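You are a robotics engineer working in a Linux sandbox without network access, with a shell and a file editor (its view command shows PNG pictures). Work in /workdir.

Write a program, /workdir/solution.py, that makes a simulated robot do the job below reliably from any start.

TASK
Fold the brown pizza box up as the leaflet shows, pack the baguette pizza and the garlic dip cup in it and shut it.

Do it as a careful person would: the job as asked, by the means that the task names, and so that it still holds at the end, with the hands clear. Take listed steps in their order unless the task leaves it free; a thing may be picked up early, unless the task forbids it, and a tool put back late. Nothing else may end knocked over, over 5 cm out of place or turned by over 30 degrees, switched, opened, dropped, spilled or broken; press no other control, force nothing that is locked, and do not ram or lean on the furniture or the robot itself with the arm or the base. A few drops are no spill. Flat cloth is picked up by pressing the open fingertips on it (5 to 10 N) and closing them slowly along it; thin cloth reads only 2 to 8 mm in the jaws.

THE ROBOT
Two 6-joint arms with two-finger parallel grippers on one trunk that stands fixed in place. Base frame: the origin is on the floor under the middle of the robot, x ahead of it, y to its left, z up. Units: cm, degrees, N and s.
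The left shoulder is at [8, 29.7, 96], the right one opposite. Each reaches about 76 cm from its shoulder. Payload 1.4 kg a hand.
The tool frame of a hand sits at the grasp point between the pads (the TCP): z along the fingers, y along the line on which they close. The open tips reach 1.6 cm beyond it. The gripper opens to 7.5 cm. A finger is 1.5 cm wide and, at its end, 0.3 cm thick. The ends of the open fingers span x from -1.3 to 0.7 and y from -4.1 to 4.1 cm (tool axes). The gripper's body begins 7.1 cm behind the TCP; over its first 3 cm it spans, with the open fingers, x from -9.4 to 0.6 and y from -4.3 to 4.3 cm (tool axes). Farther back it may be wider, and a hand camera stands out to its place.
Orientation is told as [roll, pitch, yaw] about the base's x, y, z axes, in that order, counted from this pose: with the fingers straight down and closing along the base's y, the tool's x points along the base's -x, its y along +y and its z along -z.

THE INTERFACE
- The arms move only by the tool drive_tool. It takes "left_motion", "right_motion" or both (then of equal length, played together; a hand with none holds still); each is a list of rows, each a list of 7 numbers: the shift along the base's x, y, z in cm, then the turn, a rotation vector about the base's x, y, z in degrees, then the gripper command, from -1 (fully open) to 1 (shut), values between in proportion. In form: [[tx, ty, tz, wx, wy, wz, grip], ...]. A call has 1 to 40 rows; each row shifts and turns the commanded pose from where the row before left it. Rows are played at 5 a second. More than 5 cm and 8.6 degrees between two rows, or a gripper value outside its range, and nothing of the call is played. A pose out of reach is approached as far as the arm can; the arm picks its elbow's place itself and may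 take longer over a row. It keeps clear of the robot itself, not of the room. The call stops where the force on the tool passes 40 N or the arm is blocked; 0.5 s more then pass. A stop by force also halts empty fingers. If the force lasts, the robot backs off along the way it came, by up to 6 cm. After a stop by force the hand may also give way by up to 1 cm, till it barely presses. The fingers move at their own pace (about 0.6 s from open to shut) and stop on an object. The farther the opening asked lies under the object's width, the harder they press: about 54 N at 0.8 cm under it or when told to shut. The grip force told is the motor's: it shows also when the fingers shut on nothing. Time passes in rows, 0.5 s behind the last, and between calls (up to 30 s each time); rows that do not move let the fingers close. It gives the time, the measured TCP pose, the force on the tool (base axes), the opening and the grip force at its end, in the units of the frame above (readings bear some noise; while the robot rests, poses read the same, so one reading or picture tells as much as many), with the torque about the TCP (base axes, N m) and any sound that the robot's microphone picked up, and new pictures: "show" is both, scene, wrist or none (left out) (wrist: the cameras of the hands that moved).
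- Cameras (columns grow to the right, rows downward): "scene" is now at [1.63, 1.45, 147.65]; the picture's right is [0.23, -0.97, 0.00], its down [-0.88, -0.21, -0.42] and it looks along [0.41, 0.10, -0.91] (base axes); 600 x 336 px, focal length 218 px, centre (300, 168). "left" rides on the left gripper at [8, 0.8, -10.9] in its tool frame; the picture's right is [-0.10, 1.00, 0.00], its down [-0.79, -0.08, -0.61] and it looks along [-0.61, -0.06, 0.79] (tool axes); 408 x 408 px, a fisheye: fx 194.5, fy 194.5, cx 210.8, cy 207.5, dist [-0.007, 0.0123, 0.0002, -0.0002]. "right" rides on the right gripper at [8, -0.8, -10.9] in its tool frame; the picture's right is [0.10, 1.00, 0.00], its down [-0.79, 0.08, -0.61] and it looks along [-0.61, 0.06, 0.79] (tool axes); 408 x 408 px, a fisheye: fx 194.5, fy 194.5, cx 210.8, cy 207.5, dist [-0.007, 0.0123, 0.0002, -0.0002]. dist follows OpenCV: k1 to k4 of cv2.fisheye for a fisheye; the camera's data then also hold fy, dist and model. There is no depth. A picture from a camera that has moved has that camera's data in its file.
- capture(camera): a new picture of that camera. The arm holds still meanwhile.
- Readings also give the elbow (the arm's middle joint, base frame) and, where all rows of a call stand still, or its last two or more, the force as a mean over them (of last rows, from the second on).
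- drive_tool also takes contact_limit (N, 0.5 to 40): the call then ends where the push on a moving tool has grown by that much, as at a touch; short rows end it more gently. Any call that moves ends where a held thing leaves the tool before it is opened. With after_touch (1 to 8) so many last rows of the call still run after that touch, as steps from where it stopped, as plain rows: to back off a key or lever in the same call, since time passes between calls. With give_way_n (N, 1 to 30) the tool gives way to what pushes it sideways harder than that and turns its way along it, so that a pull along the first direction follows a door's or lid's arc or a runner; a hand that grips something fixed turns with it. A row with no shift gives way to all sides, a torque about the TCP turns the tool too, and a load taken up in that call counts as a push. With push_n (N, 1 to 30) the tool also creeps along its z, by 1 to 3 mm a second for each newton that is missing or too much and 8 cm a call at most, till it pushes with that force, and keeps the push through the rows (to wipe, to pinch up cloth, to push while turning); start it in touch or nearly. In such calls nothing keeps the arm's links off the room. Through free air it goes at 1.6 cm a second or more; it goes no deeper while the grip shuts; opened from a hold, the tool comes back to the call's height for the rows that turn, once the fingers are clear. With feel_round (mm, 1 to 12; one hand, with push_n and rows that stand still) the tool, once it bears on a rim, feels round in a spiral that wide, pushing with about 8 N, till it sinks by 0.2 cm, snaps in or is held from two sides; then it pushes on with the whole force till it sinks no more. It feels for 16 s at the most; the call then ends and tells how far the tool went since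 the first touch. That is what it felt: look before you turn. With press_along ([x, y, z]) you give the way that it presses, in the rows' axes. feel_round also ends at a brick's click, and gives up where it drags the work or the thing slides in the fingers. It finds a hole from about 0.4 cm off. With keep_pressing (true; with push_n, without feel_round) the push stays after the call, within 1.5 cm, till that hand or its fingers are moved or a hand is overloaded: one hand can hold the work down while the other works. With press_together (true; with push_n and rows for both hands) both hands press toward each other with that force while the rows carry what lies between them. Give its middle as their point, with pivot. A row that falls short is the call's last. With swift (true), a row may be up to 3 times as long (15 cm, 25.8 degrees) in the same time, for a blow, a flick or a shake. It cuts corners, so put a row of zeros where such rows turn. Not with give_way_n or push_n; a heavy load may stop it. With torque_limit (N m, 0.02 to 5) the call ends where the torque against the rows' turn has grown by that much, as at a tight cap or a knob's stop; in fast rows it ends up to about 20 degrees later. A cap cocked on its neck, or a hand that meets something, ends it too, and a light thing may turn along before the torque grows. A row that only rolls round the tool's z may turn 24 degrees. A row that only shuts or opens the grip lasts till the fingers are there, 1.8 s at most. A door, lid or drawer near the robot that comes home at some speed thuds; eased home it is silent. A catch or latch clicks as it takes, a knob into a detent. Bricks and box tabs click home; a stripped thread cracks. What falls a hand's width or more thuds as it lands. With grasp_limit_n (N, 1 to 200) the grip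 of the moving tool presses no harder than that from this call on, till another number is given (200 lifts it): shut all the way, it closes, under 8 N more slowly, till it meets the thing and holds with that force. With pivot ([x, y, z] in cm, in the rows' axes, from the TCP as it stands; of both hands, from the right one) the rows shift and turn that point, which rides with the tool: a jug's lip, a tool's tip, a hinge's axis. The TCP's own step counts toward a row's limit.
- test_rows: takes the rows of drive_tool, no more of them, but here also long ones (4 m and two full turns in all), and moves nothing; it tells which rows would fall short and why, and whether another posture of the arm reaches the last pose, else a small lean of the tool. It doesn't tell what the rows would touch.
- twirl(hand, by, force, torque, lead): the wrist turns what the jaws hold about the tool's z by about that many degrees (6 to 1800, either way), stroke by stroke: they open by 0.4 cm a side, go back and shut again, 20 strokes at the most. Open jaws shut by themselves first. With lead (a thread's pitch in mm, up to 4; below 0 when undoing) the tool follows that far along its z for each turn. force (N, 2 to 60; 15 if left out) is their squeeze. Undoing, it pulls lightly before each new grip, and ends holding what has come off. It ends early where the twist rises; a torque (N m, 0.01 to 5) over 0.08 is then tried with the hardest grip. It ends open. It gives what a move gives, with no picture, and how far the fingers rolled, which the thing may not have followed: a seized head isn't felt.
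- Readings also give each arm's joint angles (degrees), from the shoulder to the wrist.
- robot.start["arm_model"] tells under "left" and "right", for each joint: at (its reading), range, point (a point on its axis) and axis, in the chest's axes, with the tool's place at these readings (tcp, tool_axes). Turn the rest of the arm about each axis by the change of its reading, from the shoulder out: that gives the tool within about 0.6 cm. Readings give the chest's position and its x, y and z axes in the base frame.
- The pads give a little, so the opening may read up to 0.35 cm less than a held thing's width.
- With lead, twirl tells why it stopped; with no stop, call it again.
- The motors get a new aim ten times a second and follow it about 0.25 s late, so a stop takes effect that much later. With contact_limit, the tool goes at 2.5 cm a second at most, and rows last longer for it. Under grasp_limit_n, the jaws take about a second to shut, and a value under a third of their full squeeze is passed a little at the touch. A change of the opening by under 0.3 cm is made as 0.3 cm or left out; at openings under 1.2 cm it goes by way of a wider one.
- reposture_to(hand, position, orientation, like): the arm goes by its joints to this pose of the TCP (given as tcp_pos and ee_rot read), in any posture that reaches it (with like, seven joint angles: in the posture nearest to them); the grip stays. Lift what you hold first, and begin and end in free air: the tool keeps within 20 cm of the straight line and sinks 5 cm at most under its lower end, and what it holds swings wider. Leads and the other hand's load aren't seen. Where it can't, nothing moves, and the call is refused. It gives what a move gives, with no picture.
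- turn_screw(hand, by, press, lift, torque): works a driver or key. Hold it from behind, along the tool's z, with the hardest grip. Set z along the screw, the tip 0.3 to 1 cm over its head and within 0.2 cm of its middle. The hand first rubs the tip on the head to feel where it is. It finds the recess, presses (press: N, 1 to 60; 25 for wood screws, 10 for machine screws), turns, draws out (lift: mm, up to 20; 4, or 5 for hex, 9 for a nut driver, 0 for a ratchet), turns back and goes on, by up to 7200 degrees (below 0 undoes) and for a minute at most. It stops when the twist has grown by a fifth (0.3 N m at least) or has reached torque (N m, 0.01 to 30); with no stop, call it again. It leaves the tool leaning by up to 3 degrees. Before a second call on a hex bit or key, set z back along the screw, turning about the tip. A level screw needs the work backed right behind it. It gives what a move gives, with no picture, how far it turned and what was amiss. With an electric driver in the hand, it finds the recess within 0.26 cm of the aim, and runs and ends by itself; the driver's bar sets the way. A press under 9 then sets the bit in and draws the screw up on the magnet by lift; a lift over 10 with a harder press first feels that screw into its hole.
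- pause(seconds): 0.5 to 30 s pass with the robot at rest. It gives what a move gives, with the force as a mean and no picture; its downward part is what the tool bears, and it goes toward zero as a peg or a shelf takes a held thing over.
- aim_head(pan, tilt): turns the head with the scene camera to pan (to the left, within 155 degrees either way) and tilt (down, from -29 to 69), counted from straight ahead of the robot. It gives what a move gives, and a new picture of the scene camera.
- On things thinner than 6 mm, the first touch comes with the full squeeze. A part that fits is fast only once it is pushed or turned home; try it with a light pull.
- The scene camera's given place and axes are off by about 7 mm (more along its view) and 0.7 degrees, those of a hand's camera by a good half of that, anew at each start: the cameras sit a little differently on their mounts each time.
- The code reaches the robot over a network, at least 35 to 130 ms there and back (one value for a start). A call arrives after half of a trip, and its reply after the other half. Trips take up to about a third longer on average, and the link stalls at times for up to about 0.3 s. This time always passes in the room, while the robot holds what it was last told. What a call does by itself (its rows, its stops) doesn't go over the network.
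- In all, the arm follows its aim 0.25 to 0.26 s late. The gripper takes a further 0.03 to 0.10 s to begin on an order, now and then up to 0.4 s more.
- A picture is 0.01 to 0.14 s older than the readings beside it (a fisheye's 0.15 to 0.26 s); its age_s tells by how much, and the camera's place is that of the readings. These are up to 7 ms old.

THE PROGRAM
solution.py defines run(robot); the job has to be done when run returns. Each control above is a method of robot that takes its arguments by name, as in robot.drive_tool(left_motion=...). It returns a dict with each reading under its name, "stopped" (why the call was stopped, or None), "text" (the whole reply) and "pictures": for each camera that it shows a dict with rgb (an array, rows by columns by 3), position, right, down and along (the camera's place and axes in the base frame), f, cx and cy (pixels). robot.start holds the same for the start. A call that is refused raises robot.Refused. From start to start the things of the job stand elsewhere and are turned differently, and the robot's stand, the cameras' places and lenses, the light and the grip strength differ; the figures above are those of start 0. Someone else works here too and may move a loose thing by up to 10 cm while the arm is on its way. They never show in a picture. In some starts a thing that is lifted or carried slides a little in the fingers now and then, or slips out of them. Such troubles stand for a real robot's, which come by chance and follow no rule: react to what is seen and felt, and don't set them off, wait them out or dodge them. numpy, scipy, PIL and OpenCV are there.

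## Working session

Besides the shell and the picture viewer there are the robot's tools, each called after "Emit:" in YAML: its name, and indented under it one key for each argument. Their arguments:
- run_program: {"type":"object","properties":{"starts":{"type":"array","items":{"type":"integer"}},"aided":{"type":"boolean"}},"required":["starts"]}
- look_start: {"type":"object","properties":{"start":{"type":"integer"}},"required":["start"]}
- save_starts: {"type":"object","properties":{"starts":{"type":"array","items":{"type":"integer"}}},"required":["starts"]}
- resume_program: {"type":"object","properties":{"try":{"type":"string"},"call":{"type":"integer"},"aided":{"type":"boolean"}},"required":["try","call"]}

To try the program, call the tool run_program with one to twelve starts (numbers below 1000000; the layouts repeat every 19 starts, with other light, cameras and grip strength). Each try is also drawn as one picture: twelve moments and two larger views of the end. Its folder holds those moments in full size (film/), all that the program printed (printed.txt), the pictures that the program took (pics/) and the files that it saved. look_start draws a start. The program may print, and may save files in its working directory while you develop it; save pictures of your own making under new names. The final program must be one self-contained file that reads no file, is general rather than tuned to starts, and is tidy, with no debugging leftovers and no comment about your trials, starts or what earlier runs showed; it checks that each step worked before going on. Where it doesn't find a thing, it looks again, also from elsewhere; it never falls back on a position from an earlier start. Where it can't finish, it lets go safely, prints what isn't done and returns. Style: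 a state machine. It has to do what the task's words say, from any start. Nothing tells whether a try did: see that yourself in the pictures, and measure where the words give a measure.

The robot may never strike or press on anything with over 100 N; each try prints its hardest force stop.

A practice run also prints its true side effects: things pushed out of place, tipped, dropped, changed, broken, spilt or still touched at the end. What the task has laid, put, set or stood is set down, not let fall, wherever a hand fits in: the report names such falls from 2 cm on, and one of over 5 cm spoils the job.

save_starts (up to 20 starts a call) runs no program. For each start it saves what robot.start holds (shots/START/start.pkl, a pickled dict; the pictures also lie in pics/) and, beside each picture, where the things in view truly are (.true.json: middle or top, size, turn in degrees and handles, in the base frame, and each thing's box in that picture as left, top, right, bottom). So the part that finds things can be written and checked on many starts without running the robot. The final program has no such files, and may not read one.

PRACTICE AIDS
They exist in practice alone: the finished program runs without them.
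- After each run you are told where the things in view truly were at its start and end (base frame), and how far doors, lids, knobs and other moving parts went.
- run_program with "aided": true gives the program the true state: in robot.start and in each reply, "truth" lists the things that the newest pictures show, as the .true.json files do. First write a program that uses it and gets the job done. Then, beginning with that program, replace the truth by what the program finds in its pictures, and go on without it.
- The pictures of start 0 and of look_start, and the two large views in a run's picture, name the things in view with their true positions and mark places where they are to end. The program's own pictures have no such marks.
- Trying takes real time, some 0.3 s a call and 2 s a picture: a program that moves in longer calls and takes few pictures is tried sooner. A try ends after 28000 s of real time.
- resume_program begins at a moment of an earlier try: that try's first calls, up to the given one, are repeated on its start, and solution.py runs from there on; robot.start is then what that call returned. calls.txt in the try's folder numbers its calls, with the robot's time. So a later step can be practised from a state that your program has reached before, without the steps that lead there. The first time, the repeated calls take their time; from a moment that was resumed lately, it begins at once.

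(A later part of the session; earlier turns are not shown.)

```bash
cd /workdir && cat src/f_moves.py src/g_fold.py; cat x.py; cat devkit.py
```

```text
# ---------------------------------------------------------------- moving about

class Setback(Exception):
    """A step did not go as planned; the state machine looks again and retries."""


Option = namedtuple('Option', 'hand move cost')  # a move starts from hover(); outline() has goals that stand for all of it


def grip_axes(closing, lean=0., roll=0., flip=1):
    """Tool axes with the fingers down and closing along the level direction `closing`.

    The hand then rolls about that direction and leans towards it; `flip` picks the camera's side.
    """
    along = unit(np.asarray(closing, float))
    aside = cross(Z, along)
    return turn(aside, lean) @ turn(along, roll) @ np.array([flip * aside, flip * along, -Z]).T


def lifted(pose, height):
    return frame(pose[:3, :3], pose[:3, 3] + height * Z)


def between(A, B, t):
    step = t * step_between(A, B)
    return frame(Rotation.from_rotvec(step[3:], degrees=True).as_matrix() @ A[:3, :3], A[:3, 3] + step[:3])


def hand_at(goal):
    return placed_balls(goal.pose, hand_balls(goal.width))


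def taken_by(hand, goal):
    return np.vstack(arm_balls(hand, joints_of(hand, goal.pose), goal.width))


def swept(option):
    """Spheres over all that the arm takes up during a move."""
    return np.vstack([taken_by(option.hand, goal) for goal in option.move.outline()])


class Viewpoint:
    """The open hand's camera looks along `sight` at a target, just beyond the fingertips."""

    def __init__(self, target, distance, sight, yaw):
        R = turn(cross(-Z, sight) + 1e-6 * X, np.degrees(np.arccos(-sight[2]))) @ turn(Z, yaw) @ FINGERS_DOWN @ turn(Y, 10)
        self.pose = frame(R, target - distance * sight - R @ CAMERA_AT)

    def outline(self):
        return [Goal(self.pose, OPEN)]


class Mover:
    """Judges poses and takes a hand through free air."""
    PARKED = {'left': np.array([50., -10, 100, 70, 0, 0]), 'right': np.array([-50., -10, 100, 70, 0, 0])}
    PACE = np.array([3, 3, 4, 6, 6, 8])  # joint steps of a route
    ARCHES = ((0, 0, 0), (0, 0, 3), (0, 0, 6), (5, 0, 4), (0, 5, 3), (0, 0, 10), (0, 9, 5), (8, 0, 10), (-8, 0, 10), (0, 14, 8),
              (0, 0, 15), (-6, 10, 14), (0, 0, 20), (-12, 0, 20), (-6, 0, 26))  # ahead, to the arm's own side and up

    def __init__(self, body, scene):
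        self.body, self.scene = body, scene
        self.busy = set()

    def clearance(self, hand, q, width, obstacles):
        """Free space round the arm; the fingers may come down to the table."""
        balls = np.vstack(arm_balls(hand, q, width))
        bulky = balls[balls[:, 3] > 1]
        return min(gap(balls, obstacles), (bulky[:, 2] - bulky[:, 3]).min() - self.scene.table)

    def ease(self, hand, goals, obstacles, enough=-np.inf, snug=NOTHING):
        """How well the arm can do these goals: above 0 it can, and 1 is with room to spare.

        The fingers may come close to what is `snug`.
        """
        arm, worst = self.body.arms[hand], 1.
        for goal in goals:
            free = arm.command(goal.pose)
            loaded = free if goal.force is None else arm.command(goal.pose, goal.force, goal.at)
            worst = min(worst, (leeway(free) - 1) / 12, (leeway(loaded) - 1) / 12, (23 - abs(loaded - free).max()) / 3)
            if worst > enough:
                q = joints_of(hand, goal.pose)
                worst = min(worst, (self.clearance(hand, q, goal.width, obstacles) - .3) / 1.5,
                            4 * gap(arm_balls(hand, q, goal.width)[0], snug),
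                            body_gap(hand, free, goal.width) / 1.5, body_gap(hand, loaded, goal.width) / 1.5)
            if worst <= enough:
                break
        return worst

    def choose(self, options, obstacles, snug=NOTHING, least=0.):
        """The option with the most ease less its cost, or None where none can be done."""
        best, best_score = None, -np.inf
        taken = np.vstack([obstacles] + [self.body.balls(hand) + [0, 0, 0, 1] for hand in self.busy])
        for option in sorted(options, key=lambda option: option.cost):
            if 1 - option.cost <= best_score:
                break
            ease = self.ease(option.hand, option.move.outline(), taken, max(best_score + option.cost, least), snug)
            if ease > least and ease - option.cost > best_score:
                best, best_score = option, ease - option.cost
        return best

    def way(self, hand, pose):
        """How many steps the arm is from a pose."""
        return abs((joints_of(hand, pose) - joints_of(hand, self.body.aim[hand])) / self.PACE).max()

    def _arches(self, hand, start, end):
        """Routes of joint angles from start to end, the lowest first."""
        for out, aside, rise in self.ARCHES:
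            corners = [start]
            for q in (start, end) if rise else ():
                high = joints_of(hand, frame(np.eye(3), [out, aside * np.sign(SHOULDER[hand][1]), rise]) @ links_of(hand, q).tool)
                high[2], high[3] = max(high[2], FORE_BEND + 12), np.clip(high[3], -85, 85)
                corners.append(high)
            corners.append(end)
            yield [a + (b - a) * t for a, b in zip(corners, corners[1:])
                   for t in np.linspace(0, 1, int((abs(b - a) / self.PACE).max()) + 2)[1:]]

    def _route(self, hand, start, end, width, obstacles, wary):
        """The poses of the lowest arch that is clear. It may be as tight as its ends only near them, if that can be had."""
        @cache
        def margins(q):
            pose = links_of(hand, q).tool
            return pose, np.array([self.clearance(hand, q, width, obstacles), pose[2, 3] - self.scene.table,
                                   body_gap(hand, self.body.arms[hand].command(pose), width)])

        def clear(q, room, growth):
            pose, has = margins(q)
            near_ends = [tight - .3 + growth * np.linalg.norm((pose - at)[:3, 3])
                         for at, tight in map(margins, (tuple(start), tuple(end)))]
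            return (has >= np.min([(room, 6, .5 + wary), *near_ends], 0)).all()

        routes = [[tuple(q) for q in route] for route in self._arches(hand, start, end)]
        for room, growth in ((3, .4), (3, .1), (3, 0), (2, 0), (1.3, 0)):
            for route in routes:
                if all(clear(q, room, growth) for q in route):
                    return [margins(q)[0] for q in route]
        return None

    def travel(self, hand, pose, width=None, may_shoo=True):
        """Takes the hand through free air to a pose, moving the other arm aside if it is idle and in the way."""
        body, end = self.body, joints_of(hand, pose)
        may_shoo = may_shoo and other(hand) not in self.busy
        for attempt in range(4):
            obstacles = np.vstack([self.scene.obstacles(), body.balls(other(hand))])
            span = max(body.width(hand), width or 0)
            route = None
            if gap(np.vstack(arm_balls(hand, end, span)), body.balls(other(hand))) > (5 if may_shoo else .3):
                route = self._route(hand, body.joints(hand), end, span, obstacles, attempt)
            if route is None and may_shoo:
                self.park(other(hand))
                may_shoo = False
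                continue
            if route is None:
                raise Setback('no free way for the %s hand' % hand)
            if body.move(hand, *[Goal(step, width) for step in route], speed=4.5, spin=8.4, wait=2) and not body.strayed(hand):
                return
        raise Setback('the %s hand does not get to its place' % hand)

    def make_way(self, option):
        """Parks the other arm if it is idle and near to what this move takes up."""
        idle = other(option.hand)
        if idle not in self.busy and gap(swept(option), self.body.balls(idle)) < 5:
            self.park(idle)

    def park(self, hand):
        pose = links_of(hand, self.PARKED[hand]).tool
        if self.way(hand, pose) > 2:
            self.travel(hand, pose, may_shoo=False)


# ---------------------------------------------------------------- holding and sliding the box

def tip_goal(R, tip, force=None, width=0.):
    return Goal(frame(R, tip - TIP * R[:, 2]), width, force, tip)


class Press:
    """The lowest edge of the shut fingertips bears with a force on a spot of the box."""

    def __init__(self, box, R, spot, force):
        self.box, self.R, self.spot, self.force = box, R, spot, force
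        end = SHUT_FINGERS[:8] @ R.T
        self.edge = end[end[:, 2] < end[:, 2].min() + .15].mean(0)

    def goal(self, lift=0., force=None):
        return tip_goal(self.R, place(self.box, self.spot) - self.edge + lift * Z, force)

    def bearing(self, pose):
        """Where on the box a hand in this pose bears."""
        return place(inverse(self.box), place(pose, [0, 0, TIP]) + self.edge)

    def hover(self):
        return self.goal(6)

    def landing(self):
        return [self.goal(1), self.goal(), self.goal(force=self.force)]

    def leaving(self):
        return [self.goal(), self.hover()]

    def outline(self):
        return [self.hover(), self.landing()[-1]]


class Slide:
    """Both open fingertips press on the box's floor and draw it over the table.

    They can turn it only while it glides, so a short way with much turn is lengthened by loops.
    """
    PRESS, DRAG, LOOP = 17., .35, 1.5

    def __init__(self, start, end, spot, yaw, roll, spread):
        self.spread, self.grip = spread, frame(grip_axes(turn(Z, yaw) @ Y, 0, roll), [*spot, CARD])
        shift, spin = apart(start, end)
        self.loops = min(int(np.ceil(max(.6 * spin - shift - 1.5, 0) / 9)), 3)
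        lag = np.clip(step_between(start, end)[5], -3, 3)
        self.start, self.end = start @ self.grip, end @ self.grip @ frame(turn(self.grip[2, :3], lag), 0 * Z)

    def tips(self, t):
        phase = 360 * self.loops * t
        return frame(np.eye(3), self.LOOP * np.array([1 - cos(phase), sin(phase), 0])) @ between(self.start, self.end, t)

    def goal(self, t, press=0., drag=0., lift=0.):
        tips, way = lifted(self.tips(t), lift), (self.tips(t + .005) - self.tips(t - .005))[:3, 3] * 100
        return tip_goal(tips[:3, :3], tips[:3, 3], press * (drag * way / max(np.linalg.norm(way), 1) - Z), self.spread)

    def box_at(self, t):
        return self.tips(t) @ inverse(self.grip)

    def hover(self):
        return self.goal(0, lift=6.5)

    def landing(self):
        return [self.goal(0, lift=1), self.goal(0), self.goal(0, self.PRESS)]

    def drawing(self):
        return [self.goal(t, self.PRESS, self.DRAG) for t in np.linspace(0, 1, 9 + 12 * self.loops)]

    def leaving(self):
        return [self.goal(1, self.PRESS / 2), self.goal(1), self.goal(1, lift=6.5)]

    def outline(self):
        return [self.hover(), *self.drawing()[::4], self.leaving()[-1]]

# ---------------------------------------------------------------- creasing a flap that lies on the table

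Flap = namedtuple('Flap', 'middle outward length spread panels')
FLAPS = {'inner': Flap((0, -14.2), (0, -1), 4.33, 1.9, ('top', 'inner')),
         'flap': Flap((0, 32.), (0, 1), 3.35, 3, ('flap',))}
for _s, _tag in ((1, '+'), (-1, '-')):
    FLAPS['side' + _tag] = Flap((9.05 * _s, 0), (_s, 0), 4.3, 3.5, ('side' + _tag,))
    FLAPS['wing' + _tag] = Flap((8.58 * _s, 23.5), (_s, 0), 3.35, 3, ('wing' + _tag,))


def sprung_from(bend):
    """The angle to which a crease springs back from this bend."""
    return .58 * (bend - 10)


class Stroke:
    """One bend of a flap by one hand.

    The inner fingertip pins the card to the table behind the crease. The outer finger takes the
    flap's edge, and the hand leans inwards about the inner tip while the jaws close. A flat flap
    is lifted by friction alone, so it takes a few strokes, each from the bend that the last one left.
    """

    def __init__(self, box, flap, bend, goal, along, roll, flip, effort=1., most_lean=28.):
        self.length, self.bend, self.roll, self.flip, self.most_lean = flap.length, bend, roll, flip, most_lean
        self.effort, self.choices = effort, (along, roll, flip, effort)
        self.out = box[:3, :3] @ [*flap.outward, 0]
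        self.crease = place(box, [*flap.middle, CARD]) + along * cross(Z, self.out)
        self.flat = bend < 11
        stiff = bend < 4.5 and len(flap.panels) == 1
        self.inset = 1. if stiff else min(6.9 - self.length * cos(bend), self.length * (.8 if bend < 44 else 1.3))
        self.inset = min(self.inset, 2.3) if self.flat else self.inset
        self.lean, self.skew = (-atan(CARD, self.length + self.inset) if self.flat else 0.), 0.
        self.end = min(goal, 30. if stiff else 60. if bend < 18 else 110. if bend < 44 else
                       132. if self.inset < self.length + .5 else 180.)
        self.squeeze = 15. if stiff else 12.
        self.tip = self.crease - self.inset * self.out
        self.last = self.lean, self.start_width()

    def goal(self, lean, width, lift=0., down=0., inward=0., share=0., opening=None):
        """The hand with its inner tip `lift` over its place; the press acts at `share` of the way to the outer tip."""
        R = grip_axes(self.out, -lean - self.skew, self.roll, self.flip)
        across, at = self.flip * R[:, 1], self.tip + lift * Z
        return Goal(frame(R, at + across * width / 2 - TIP * R[:, 2]), width if opening is None else opening,
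                    -self.effort * (down * Z + inward * self.out), at + share * width * across)

    def anchor(self, pose, width):
        """Counts on from where the inner tip has come down; two tips down also tell the hand's true lean."""
        self.tip = place(pose, [0, -self.flip * width / 2, TIP])
        self.inset = (self.crease - self.tip) @ self.out
        if self.flat:
            self.skew = np.clip(atan(self.flip * pose[2, 1], 1) + atan(CARD, width), -3, 3)

    def feel(self, pose, width):
        """With the edge between the jaws, their width tells how far the inner tip is from the crease."""
        self.tip = place(pose, [0, -self.flip * width / 2, TIP])
        self.inset = width + .1 - self.length * cos(self.bend)

    def gain(self):
        """By how much more the flap should stay bent after the stroke."""
        return max(.6 * (self.end - 11) - self.bend, 0)

    def width_at(self, bend, lean):
        if bend - lean < 90:
            return self.length * cos(bend - lean) + self.inset * cos(lean) + CARD / 2 * sin(bend - lean)
        return (self.inset * sin(bend) + CARD) / sin(bend - lean)

    def lean_at(self, bend):
        """The lean at which the flap's edge stays on the same spot of the outer pad."""
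        leans = np.linspace(-5, 60, 131)
        overlap = self.length * sin(bend - leans) - self.inset * sin(leans)
        first = self.length * sin(self.bend - self.lean) - self.inset * sin(self.lean)
        return np.interp(-first, -overlap, leans)

    def start_width(self):
        return min(OPEN, self.width_at(self.bend, self.lean) + .9)

    def hover(self):
        return self.goal(self.lean, self.start_width(), lift=self.length * sin(self.bend) + 1.5)

    def landing(self):
        width = self.start_width()
        return [self.goal(self.lean, width, lift=1), self.goal(self.lean, width),
                self.goal(self.lean, width, down=18, share=.5 if self.flat else 0)]

    def taking(self):
        width = self.width_at(self.bend, self.lean)
        return [self.goal(self.lean, self.start_width(), down=23, inward=4, share=.25 * self.flat),
                self.goal(self.lean, width, down=23, inward=4, share=.25 * self.flat, opening=width - 1.2 * (self.bend < 35))]

    def bending(self):
        goals = []
        for bend in np.r_[[self.bend] * 3 * int(self.bend < 18), np.linspace(self.bend, self.end, 9)[1:]]:
            lean = self.lean_at(bend) if self.bend < 44 else self.most_lean * min(1, (bend - self.bend) / 40)
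            if lean > self.most_lean + 2 and self.bend < 18:
                break
            lean = min(lean, self.most_lean)
            width, over = self.width_at(bend, lean), np.clip((bend - 115) / 35, 0, 1)
            goals.append(self.goal(lean, width, down=26 - 3 * over, inward=(5.5 if self.flat else 4.5) * (1 - .5 * over),
                                   share=-.15 + .85 * over, opening=max(width - (1.3 if self.bend < 18 else .6), 0)))
            self.last, reached = (lean, width), bend
        self.end = reached
        return goals

    def outline(self):
        return [self.landing()[-1], *self.bending()[::-3], self.hover()]

    def leaving(self):
        """The tip keeps the card pinned until the flap has sprung back."""
        lean, width = self.last
        wide = min(OPEN, width + 4.5)
        opening = [self.goal(lean * (1 - .6 * t), width + (wide - width) * t, down=20) for t in (.25, .5, .75, 1, 1)]
        return opening + [self.goal(.4 * lean, wide), self.goal(.2 * lean, wide, lift=self.length + 1.5)]
VERBOSE=False
Job.crease_lid=lambda s:'raise_back'
RUNS=[('088_start82',314),('088_start83',328),('088_start84',327),('088_start85',309),('088_start86',349),('088_start87',346),('088_start89',288),('088_start90',293),('088_start91',413),('088_start92',361),('088_start96',343),('088_start97',312)]
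def _lid_tell(b,r,h,*a,**k):
    if JOB.step in('raise_back','fold_lid') and JOB.holding and h=='left' and b.pose('left')[2,3]<106:
        A={**JOB.scene.angles,**SPY.ang}; L=SPY.box()@panel_frames(A)['lid']; T=inverse(L)@b.pose(h)
        print('   L',re.sub('[a-z+-]+=','',state('back lid flap wing+ wing-')),'tip',f2(place(T,[0,0,TIP]),1),'z',f2(T[:3,2],1),'y',f2(T[:3,1],1),'w',b.width(h),b.squeeze(h),'F',f2(b.force(h),0))
wrap(Body,'_play',None,_lid_tell)
def _plan(s,r,*a):
    if r: m=r[0].move; print('PLAN',type(m).__name__,xyy(s.scene.box),{k:(np.round(v,0).tolist()) for k,v in vars(m).items() if k in('end','steep','slant','roll','flip','opened','bend','flap')})
wrap(Folder,'with_floor_held',None,_plan)

# ---- dev only
import pickle, os, builtins, time
def print(*a): builtins.print(*a,file=open('log.txt','a'))
f2=lambda a,n=2: ' '.join(f'{x:.{n}f}' for x in np.ravel(a))
SHORT={'left side':'side-','right side':'side+','left front ear':'fear-','right front ear':'fear+','left back ear':'bear-','right back ear':'bear+','front wall':'front','wall top':'top','inner wall':'inner','back wall':'back','lid':'lid','left lid wing':'wing-','right lid wing':'wing+','lid flap':'flap'}
class Spy:
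    """wraps the robot: counts calls, keeps truth, prints oddities"""
    def __init__(s,robot,n=0):
        s.r=robot; s.n=n; s.Refused=robot.Refused; s.start=robot.start; s.ang={}; s.T={}; s.t=0; s.take(robot.start)
    def take(s,r):
        t=r.get('truth') or []; s.t=r.get('t',s.t)
        if isinstance(t,dict): t=t['things']
        for a in t:
            n=a['name'].replace('brown pizza box ',''); s.T[n]=a
            if n in SHORT: s.ang[SHORT[n]]=a['now']
    def box(s):
        b=s.T.get('brown pizza box')
        return frame(turn(Z,b['yaw']),[*b['centre'][:2],74]) if b else np.eye(4)
    def __getattr__(s,k):
        f=getattr(s.r,k)
        def g(**a):
            B=s.box(); r=f(**a); s.n+=1; s.take(r); d=step_between(B,s.box())
            if np.hypot(*d[:2])>.4 or abs(d[5])>2: print(f'  #{s.n} box moved',f2(d[[0,1,5]],1))
            for l in r.get('text','').split('\n'):
                if k!='capture' and l and not l.startswith(('t:','left_','right_','chest','head','left joints','right joints','stops so','picture')): print(f'  #{s.n} !',l[:110])
            return r
        return g
SPY=None
_observe=Sight.observe
def observe(self,shot,*a,**k):
    before=self.state.copy(),self.doubt.copy(),dict(self.postures); t=time.time()
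    ok=_observe(self,shot,*a,**k); s=SPY
    if s is None: return ok
    v=shot.view
    if KEEP: pickle.dump(dict(pic=v.lens,camera=v.camera,rest=shot[1:],before=before,after=self.state.copy(),mounts=self.mounts,ang=dict(s.ang),T=dict(s.T),food=dict(self.scene.food)),open(f'shot_{s.n:04d}.pkl','wb'))
    d=step_between(s.box(),self.scene.box)
    off=' '.join(f'{n}={self.scene.angles[n]:.0f}/{s.ang[n]:.0f}~{self.spread(n):.0f}' for n in s.ang if abs(self.scene.angles[n]-s.ang[n])>3)
    if VERBOSE or not ok or off!=getattr(self,'off',''): print(f'  #{s.n} see {v.camera[0]} {"ok" if ok else "NO"}',f2(d[[0,1,2,5]],1) if s.T else '',off)
    self.off=off
    return ok
Sight.observe=observe; KEEP=True; VERBOSE=True
def state(keys=None):
    s=SPY; old=vars(s).get('old',{}); s.old=dict(s.ang)
    keys=keys.split() if keys else [k for k,v in s.ang.items() if abs(v-old.get(k,0))>1.5]
    return f"#{s.n} "+' '.join(f'{k}={s.ang[k]:.0f}' for k in keys)
def wrap(cls,name,before=None,after=None):
    f=getattr(cls,name)
    def g(self,*a,**k):
        if before: before(self,*a,**k)
        r=f(self,*a,**k)
        if after: after(self,r,*a,**k)
        return r
    setattr(cls,name,g)
def xyy(T): return f2([T[0,3],T[1,3],atan(T[1,0],T[0,0])],1)
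wrap(Worker,'slide',lambda s,st: print('SLIDE',xyy(s.scene.box),'->',xyy(st)),lambda s,r,st: print('  slid',xyy(s.scene.box)))
wrap(Worker,'plan_slide',None,lambda s,r,st: print('  slide from',xyy(s.scene.box),r and (r.hand,f2(r.move.grip[:2,3],0),f2(r.move.grip[:3,1],1),f2(r.move.grip[:3,2],1))))
def foodtruth(n):
    t=SPY.T.get({'cup':'garlic dip cup','baguette':'baguette pizza'}[n]); return f2([*t['centre'],t['yaw'],t['tilt']],1) if t else ''
wrap(Worker,'pick',lambda s,h,n,c: print('CARRY',h,n,xyy(c.start),'->',xyy(c.end),'true',foodtruth(n)))
wrap(Worker,'see_food',None,lambda s,r,h,n,**k: print(f'  #{SPY.n} food',n,k or '',r is not None and xyy(r),'true',foodtruth(n)))
wrap(Worker,'check_held',lambda s,h,n: print(f'  #{SPY.n} held',h,s.body.width(h),s.body.squeeze(h),f2(s.body.pose(h)[:3,2],1),'true',foodtruth(n)))
wrap(Stroke,'anchor',None,lambda s,r,p,w: print(f'STROKE #{SPY.n} t{SPY.t:.0f} from {s.bend:.0f} end {s.end:.0f}',f2(s.choices,1),f'inset {s.inset:.2f} z {s.tip[2]-s.crease[2]:.2f} skew {s.skew:.1f}'))
wrap(Stroke,'feel',None,lambda s,r,p,w: print(f'  felt {s.inset:.2f}'))
wrap(Stroke,'gain',lambda s: vars(s).get('told') or (print('  ->',state()),setattr(s,'told',1)))
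def save(tag,job):
    body=job.body; r,rd=body.robot,body.reading; body.robot=body.reading=None
    class P(pickle.Pickler):
        def reducer_override(self,o):
            if isinstance(o,type) and o.__name__ in globals() and globals()[o.__name__] is o: return eval,('__import__("builtins").CLASSES["%s"]'%o.__name__,)
            return NotImplemented
    P(open(f'state_{SPY.n}.pkl','wb')).dump((SPY.n,SPY.ang,SPY.T,tag,job)); body.robot,body.reading=r,rd
    print(f'=== {tag} at #{SPY.n} t={SPY.t:.0f}',state())
def begin(robot,run=None):
    global SPY,JOB
    SPY=Spy(robot); builtins.CLASSES=globals()
    if robot.start['t']==0: JOB=Job(SPY); return JOB,'survey'
    def miss(r):
        j=pickle.load(open(f'/workdir/runs/{r[0]}/state_{r[1]}.pkl','rb'))[4]
        return sum(np.linalg.norm(j.body.aim[h][:3,3]-robot.start[h+'_tcp_pos']) for h in HANDS)+abs(float([l.split()[1] for l in open(f'/workdir/runs/{r[0]}/calls.txt') if l.split()[0]==str(r[1])][0])-robot.start['t'])/5
    if isinstance(run,list): run=min(run,key=miss)
    SPY.n,SPY.ang,SPY.T,tag,JOB=pickle.load(open(f'/workdir/runs/{run[0]}/state_{run[1]}.pkl','rb')); SPY.take(SPY.start)
    vars(JOB).setdefault("misses",Counter()); JOB.body.robot,JOB.body.reading=SPY,SPY.start; vars(JOB.scene).setdefault('packed',set(getattr(JOB,'packed',())))
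    return JOB,tag
class Until(Exception): pass
def go(robot,until,run=None):
    job,st=begin(robot,run)
    def after(s,r):
        save(r,s)
        if r==until!='done': raise Until
    for n in STEPS+('recover',): wrap(Job,n,None,after)
    try: job.work(st); print('END',f't={SPY.t:.0f}',state(' '.join(SPY.ang)))
    except Until: pass
    except Exception as e: oops(e); return None
    return job
def away(): SPY.aim_head(pan=150,tilt=-25)
def oops(e):
    import traceback
    print('CRASH',repr(e),' < '.join(f'{f.name}: {f.line[:70]}' for f in traceback.extract_tb(e.__traceback__)[::-1][:3]))
wrap(Folder,'sweep_ear',None,lambda s,r,e,*a: print('EAR',e,state()))
import re
ROLLING=[0]
wrap(Folder,'roll_over',lambda s: ROLLING.__setitem__(0,1))
wrap(Folder,'press_tabs',None,lambda s,r: ROLLING.__setitem__(0,0))
def _tell(b,r,h,*a,**k):
    if ROLLING[0] and JOB.holding and JOB.step=='roll_front':
        T=inverse(SPY.box())@b.pose(h)
        print('   R',h[0],re.sub('[a-z+-]+=','',state('front top inner')),'|',re.sub(r'#\S+|[a-z+-]+=','',state('side+ side- fear+ fear-')),'tip',f2(place(T,[0,0,TIP]),1),'lean',f2(atan(T[1,2],-T[2,2]),0),'w',b.width(h),b.squeeze(h),'F',f2(b.force(h),0),'c',b.clicks)
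wrap(Body,'_play',None,_tell)
wrap(Folder,'plan_ridge',None,lambda s,r,av,l,*a: l<0 and print('  RIDGE',a,r and r.move.spot[0]))
_hold=Worker.hold
def hold(self,o):
    try: return _hold(self,o)
    except Setback as e: print('  hold:',e); raise
Worker.hold=hold
def _shut_tell(b,r,h,*a,**k):
    if SHUTTING[0] and (JOB.holding or SHUTTING[0]>1):
        SHUTTING[0]=2; B=SPY.box(); T=inverse(B)@b.pose('left'); H=inverse(B)@b.pose('right'); w=b.width('left')
        tips=sorted([place(T,[0,s*w/2,TIP]) for s in (-1,1)],key=lambda p:p[1])
        print('   S',h[0],re.sub('[a-z+-]+=','',state('back lid flap')),'box',xyy(B),'front',f2(tips[0],1),'rear',f2(tips[1][1:],1),'sq',b.squeeze('left'),'F',f2(b.force('left'),0),'| hold',f2(place(H,[0,0,TIP]),1),'F',f2(b.force('right'),0))
SHUTTING=[0]
wrap(Folder,'shut_lid',lambda s: SHUTTING.__setitem__(0,1),lambda s,r: SHUTTING.__setitem__(0,0))
wrap(Body,'_play',None,_shut_tell)
_reconsider=Sight.reconsider
def reconsider(self,shot,g):
    global SPY
    s,SPY=SPY,None; before=self.state.copy(),self.doubt.copy(),dict(self.postures)
    ok=_reconsider(self,shot,g); SPY=s; v=shot.view
    pickle.dump(dict(pic=v.lens,camera=v.camera,rest=shot[1:],before=before,after=self.state.copy(),mounts=self.mounts,ang=dict(s.ang),T=dict(s.T),food=dict(self.scene.food)),open(f'shot_{s.n:04d}.pkl','wb'))
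    print(f'  #{s.n} find',ok,f2(step_between(s.box(),self.scene.box)[[0,1,2,5]],1),' '.join(f'{n}={self.scene.angles[n]:.0f}/{s.ang[n]:.0f}' for n in s.ang if abs(self.scene.angles[n]-s.ang[n])>4 and n not in self.locked))
    return ok
Sight.reconsider=reconsider
EARING=[None]
wrap(Folder,'sweep_ear',lambda s,e,*a: EARING.__setitem__(0,e),lambda s,r,*a: EARING.__setitem__(0,None))
def _ear_tell(b,r,h,*a,**k):
    e=EARING[0]
    if e and TELL_EARS and JOB.holding and h not in JOB.holding:
        T=inverse(SPY.box())@b.pose(h)
        print('   E',h[0],state(e+' side'+e[-1]),'est',f2([JOB.scene.angles[e],JOB.scene.angles['side'+e[-1]]],0),'tip',f2(place(T,[0,0,TIP]),1),'z',f2(T[:3,2],2),'x',f2(T[:3,0],1),'F',f2(b.force(h),0))
wrap(Body,'_play',None,_ear_tell); TELL_EARS=False
wrap(Worker,'reseat',None,lambda s,r,h: print('  reseat',f2(s.holding[h].spot,1),'bears',f2(s.holding[h].bearing(s.body.pose(h)),1)))
Body.force=lambda s,h: np.array(s.reading[h+'_force'])
```

```bash
cd /workdir && cp solution.py old/dev_solution_backup.py && cat old/src_089/*.py > solution.py && cmp solution.py runs/090_start118/solution.py && echo restored; ls start0 start0/pics view | head -60; cat old/src_091/j_lid.py | head -120; diff old/src_091/p_job.py src/p_job.py; diff old/src_091/n_folder.py src/n_folder.py
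```

```text
restored
start0:
pics

start0/pics:
000_left.json
000_left.png
000_right.json
000_right.png
000_scene.json
000_scene.png

view:
a.png
all1.png
all2.png
b.png
sheet.png
sheet_a.png
sheet_b.png



# ---------------------------------------------------------------- the lid

def lid_point(opened, along, off):
    """A point of the lid as (v, z), with the back wall and lid bent by `opened` in all; `off` counts inwards."""
    back = min(opened - np.clip(opened / 5, 0, 14), 90)
    hinge = np.array([9.55 + 4.32 * cos(back), CARD / 2 + 4.32 * sin(back)])
    return hinge + along * np.array([cos(opened), sin(opened)]) + off * np.array([-sin(opened), cos(opened)])


class LidLift:
    """Takes the flat lid by its flap and bends it up far enough to get behind it."""

    def __init__(self, scene, top, roll, flip):
        self.box, self.flap, self.top, self.roll, self.flip = scene.box, scene.angles['flap'], top, roll, flip
        self.rest = .45 * (top - 25)

    def goal(self, opened, width, back_off=0.):
        R = grip_axes(self.box[:3, 1], 90 - self.flap - opened * .85, self.roll, self.flip)
        tip = place(self.box, [0, *lid_point(opened, 18.13 + cos(self.flap), sin(self.flap))])
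        return Goal(frame(R, tip - (TIP + back_off) * R[:, 2]), width)

    def hover(self):
        return self.goal(0, 4., 4)

    def lifting(self):
        return [self.goal(opened, 0.) for opened in np.linspace(0, self.top, 10)[1:]]

    def lowering(self):
        return [self.goal(opened, 0.) for opened in np.linspace(self.top, self.rest, 7)[1:]]

    def leaving(self):
        return [self.goal(self.rest, 4.)] * 3 + [self.goal(self.rest, 4., 4)]

    def outline(self):
        return [self.hover(), *self.lifting()[::-3]]


class LidPush:
    """Shut fingers push the lid from behind, `u` off its middle; the hand's roll changes on the way."""
    ALONG, LOWEST = 13., 14.  # where it is pushed, and the least angle at which the fingers get behind it
    ROLLS = [((first, last), abs(first) / 120 + abs(last) / 70) for first in (-15, -28, -42) for last in (0, -12, -24)]

    def __init__(self, scene, end, u, rolls, flip):
        self.box, self.end, self.u, self.rolls, self.flip = scene.box, end, u, rolls, flip
        self.first = max(scene.opened() - max(scene.angles['lid'] - 14, 0) / 4, self.LOWEST)

    def goal(self, opened, push=0., aside=0., lift=0.):
        lean = np.interp(opened, [20, 60, 100, 160], [55, 52, 42, 26])
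        along, off = np.interp(opened, [60, 160], [15.3, self.ALONG]), np.interp(opened + lean, [70, 110], [2.6, .3])
        v, z = lid_point(opened, along, -off)
        R = grip_axes(self.box[:3, 1], lean, np.interp(opened, [45, 120], self.rolls), self.flip)
        force = push * self.box[:3, :3] @ [0, -sin(opened), cos(opened)]
        return tip_goal(R, place(self.box, [self.u, v + aside, max(z, .6) + lift]), force)

    def hover(self):
        return self.goal(self.first, aside=5, lift=2)

    def pushing(self):
        steps = int((self.end - self.first) / 6) + 3
        return [self.goal(self.first, aside=4)] + [self.goal(opened, 1.5) for opened in np.linspace(self.first, self.end, steps)]

    def leaving(self, rest):
        return [self.goal(opened) for opened in np.linspace(self.end - 6, rest, 6)] + [self.goal(rest, aside=5)]

    def outline(self):
        return [self.goal(self.first, aside=4), *[self.goal(opened) for opened in np.linspace(self.end, 60, 4)]]


class LidShut(LidPush):
    """Pushes the lid until it is ajar. The rear fingertip then keeps it down, while the front one
    reaches over its edge, bends the flap in and leads it behind the front wall.
    """
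    LOWEST, AJAR, ENTERED = 24., 160., 173.
    LED = -7.8  # the v at which the fingertip leads the flap down
    HOME, SPRUNG = {'back': 89, 'lid': 92, 'flap': 86}, {'back': 48, 'lid': 52}

    def __init__(self, scene, u, rolls, flip):
        super().__init__(scene, self.AJAR, u, rolls, flip)

    def straddle(self, opened, front, pull=0., press=1.5, lift=0.):
        """The rear fingertip on the lid and the front one at (v, z) = `front`."""
        rear = lid_point(opened, self.ALONG, -.3)
        span = front - rear
        R = grip_axes(self.box[:3, 1], atan(span[1], -span[0]), self.rolls[1], self.flip)
        middle, at = (place(self.box, [self.u, *point]) + lift * Z for point in (rear + span / 2, rear))
        return Goal(frame(R, middle - TIP * R[:, 2]), np.linalg.norm(span), pull * self.box[:3, 1] - press * Z, at)

    def reaching(self):
        along = [self.straddle(self.AJAR, lid_point(self.AJAR, self.ALONG + width, -.3 - .1 * width))
                 for width in np.arange(.8, 7.3, .8)]
        return along + [self.straddle(self.AJAR, lid_point(self.AJAR, 20.15, depth)) for depth in (0, 1, 1.9)]

    def leading(self, opened):
        return np.array([self.LED, lid_point(opened, 18.13, 0)[1] - 2])

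    def bending(self):
        first, last = lid_point(self.AJAR, 20.15, 1.9), self.leading(165)
        return [self.straddle(self.AJAR + 5 * t, first + t * (last - first), 2.5 * t) for t in np.linspace(0, 1, 7)[1:]]

    def entering(self):
        return [self.straddle(opened, self.leading(opened), 2.5) for opened in np.linspace(165, self.ENTERED, 5)[1:]]

    def pressing(self, press=10., lift=0.):
        return self.straddle(180, np.array([-9.9, 5.9]), 0, press, lift)

    def closing(self):
        return [self.straddle(174, np.array([-8.6, 5.3]), 1.5), self.straddle(175, np.array([-9.5, 5.8])),
                self.pressing(3), self.pressing()]

    def outline(self):
        return super().outline() + [self.reaching()[-1], self.entering()[-1], self.pressing()]
7c7
< STEPS = ('survey', 'make_room', 'raise_sides', 'fold_ears', 'roll_front', 'crease_lid', 'raise_back', 'pack', 'shut')
---
> STEPS = ('survey', 'make_room', 'raise_sides', 'fold_ears', 'roll_front', 'raise_back', 'fold_lid', 'pack', 'shut')
105,110d104
<         return 'crease_lid'
< 
<     def crease_lid(self):
<         for name in ('wing+', 'wing-'):
<             self.crease(name, 86, 154)
<         self.crease('flap', 61, 122)
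114a109,115
>         return 'fold_lid'
> 
>     def fold_lid(self):
>         for name in ('wing+', 'wing-'):
>             self.fold_in(name, 84, 154)
>         self.fold_in('flap', 60, 122)
>         self.planned(self.plan_shut)  # the box is best moved while it is empty
198a199,204
>     def with_floor_held(self, option, avoid, least):
>         """A move of the left hand on the lid, with a hold of the right one on the tray's floor."""
>         spots = [(0, -2, CARD), (3, -2, CARD), (0, -4, CARD), (3, -4.5, CARD)]
>         hold = option and self.plan_hold('right', spots, -20 * Z, np.vstack([avoid, swept(option)]), least, (20, 35, 45))
>         return hold and (option, hold)
> 
200c206
<         scene, lift = self.scene, None
---
>         scene = self.scene
202,207d207
<         if scene.opened() < LidPush.LOWEST:
<             lift = self.mover.choose([Option('left', LidLift(scene, top, roll, flip), abs(roll) / 100 + (80 - top) / 30)
<                                       for top in (80, 70, 60) for roll in (*ROLLS, 38, -38) for flip in (1, -1)],
<                                      obstacles, least=least)
<             if lift is None:
<                 return None
210,215c210,214
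<         if push is None:
<             return None
<         spots = [(0, -2, CARD), (3, -2, CARD), (0, -4, CARD), (3, -4.5, CARD)]
<         avoid = np.vstack([scene.lid_balls(90, 100, 110), swept(lift or push), swept(push)])
<         hold = self.plan_hold('right', spots, -20 * Z, avoid, least, (20, 35, 45))
<         return hold and self.plan_shut(least) and (lift or push, hold)
---
>         move = push
>         if push and scene.opened() < LidPush.LOWEST:
>             move = self.mover.choose([Option('left', LidLift(scene, top, roll, flip), abs(roll) / 100 + (80 - top) / 30)
>                                       for top in (80, 70, 60) for roll in ROLLS for flip in (1, -1)], obstacles, least=least)
>         return move and self.with_floor_held(move, np.vstack([scene.lid_balls(90, 100, 110), swept(push)]), least)
220c219,221
<         for _ in range(5):
---
>         for attempt in range(5):
>             if scene.opened() < LidPush.LOWEST:
>                 self.crease('flap', 9 + 3 * attempt, 33 + 6 * attempt)  # only so that a fingertip gets under it
224,227c225,229
<                 body.move(hand, move.hover(), move.goal(0, 4.), speed=1.5, wait=1)
<                 body.move(hand, move.goal(0, 0.), wait=6, grasp_limit_n=20)
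<                 body.move(hand, *move.lifting(), spin=5, wait=8)
<                 body.move(hand, *move.lowering(), spin=5, wait=1)
---
>                 body.move(hand, move.hover(), move.taking()[0])
>                 if body.move(hand, *move.taking()[1:], speed=.5, wait=1):
>                     body.move(hand, Goal(width=0.), wait=6, grasp_limit_n=20)
>                     body.move(hand, *move.lifting(), spin=5, wait=8)
>                     body.move(hand, *move.lowering(), spin=5, wait=1)
241a244,281
> 
>     # The wings and the flap
> 
>     def plan_fold(self, name, goal, least):
>         scene = self.scene
>         if name == 'flap':
>             moves = [(FlapTurn(scene, goal, roll, flip), abs(roll) / 100) for roll in (*ROLLS, 38, -38) for flip in (1, -1)]
>         elif scene.angles[name] < 38:
>             moves = [(WingTurn(scene, name, end, (first, last), slant), (105 - end) / 40 + first / 80 + abs(last - 60) / 200 - slant / 200)
>                      for end in (105, 95, 85) for first in (40, 50, 60) for last in (50, 60, 70, 80) for slant in (-8, -18)]
>         else:
>             moves = [(WingSqueeze(scene, name, goal, (steep, steep), slant), steep / 80 - slant / 100)
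>                      for steep in (40, 50, 60, 70) for slant in (0, -9, -18)]
>         option = self.mover.choose([Option('left', move, cost) for move, cost in moves], scene.obstacles(LID), least=least)
>         return self.with_floor_held(option, scene.lid_balls(60, 80), least)
> 
>     def fold_in(self, name, wanted, goal):
>         """Bends a wing or the flap of the raised lid until it stays bent by `wanted`; `goal` is the overbend that should do it."""
>         scene, body, sight = self.scene, self.body, self.sight
>         for _ in range(6):
>             self.inspect(name, 'back', 'lid')
>             before = scene.angles[name]
>             if before >= wanted:
>                 return
>             hand, move, _ = self.set_up(lambda least: self.plan_fold(name, goal, least))
>             move.box = scene.box
>             if body.move(hand, move.hover(), *move.taking(), speed=1.2, spin=4, wait=2):
>                 body.move(hand, move.bending()[0], wait=4, grasp_limit_n=30)
>                 body.move(hand, *move.bending()[1:], speed=1, spin=4, wait=25 if move.end > 135 else 3, grasp_limit_n=30)
>             body.move(hand, *move.leaving(), speed=1.5, spin=5, wait=1)
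>             sight.box_may_move(.3, 1.5)
>             sight.may_bend(4, back=1, lid=.2)
>             sight.expect(max((move.rest - before) / 2, 5), **{name: before + .8 * (move.rest - before)})
>             self.let_go()
>             self.inspect(name, 'back', 'lid')
>             if move.end >= goal and scene.angles[name] > min(before + 2, wanted - 8):
>                 goal = min(goal + (wanted + 2 - scene.angles[name]) / .58, 168)
>         raise Setback('the %s does not stay bent' % name)
```

View /workdir/start0/pics/000_scene.png

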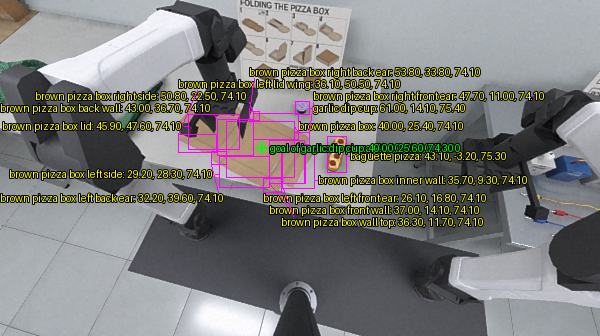

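```bash
cd /workdir; ls runs | head -20; ls pics | head; ls /tmp/*.py /tmp/*.png 2>/dev/null
```

```text
002_start0
003_start9
004_start9
005_start9
006_start9
007_start9
008_start9
009_start9
010_start9
011_start9
012_start9
013_start9
014_start9
015_start9
016_start9
017_start9
018_start9
019_start9
020_start9
021_start9
/tmp/all.py
/tmp/clear.py
/tmp/clear2.py
/tmp/e.py
/tmp/reach.py
/tmp/reach2.py
/tmp/reach3.py
/tmp/reach4.py
/tmp/v.py
/tmp/w.py
```

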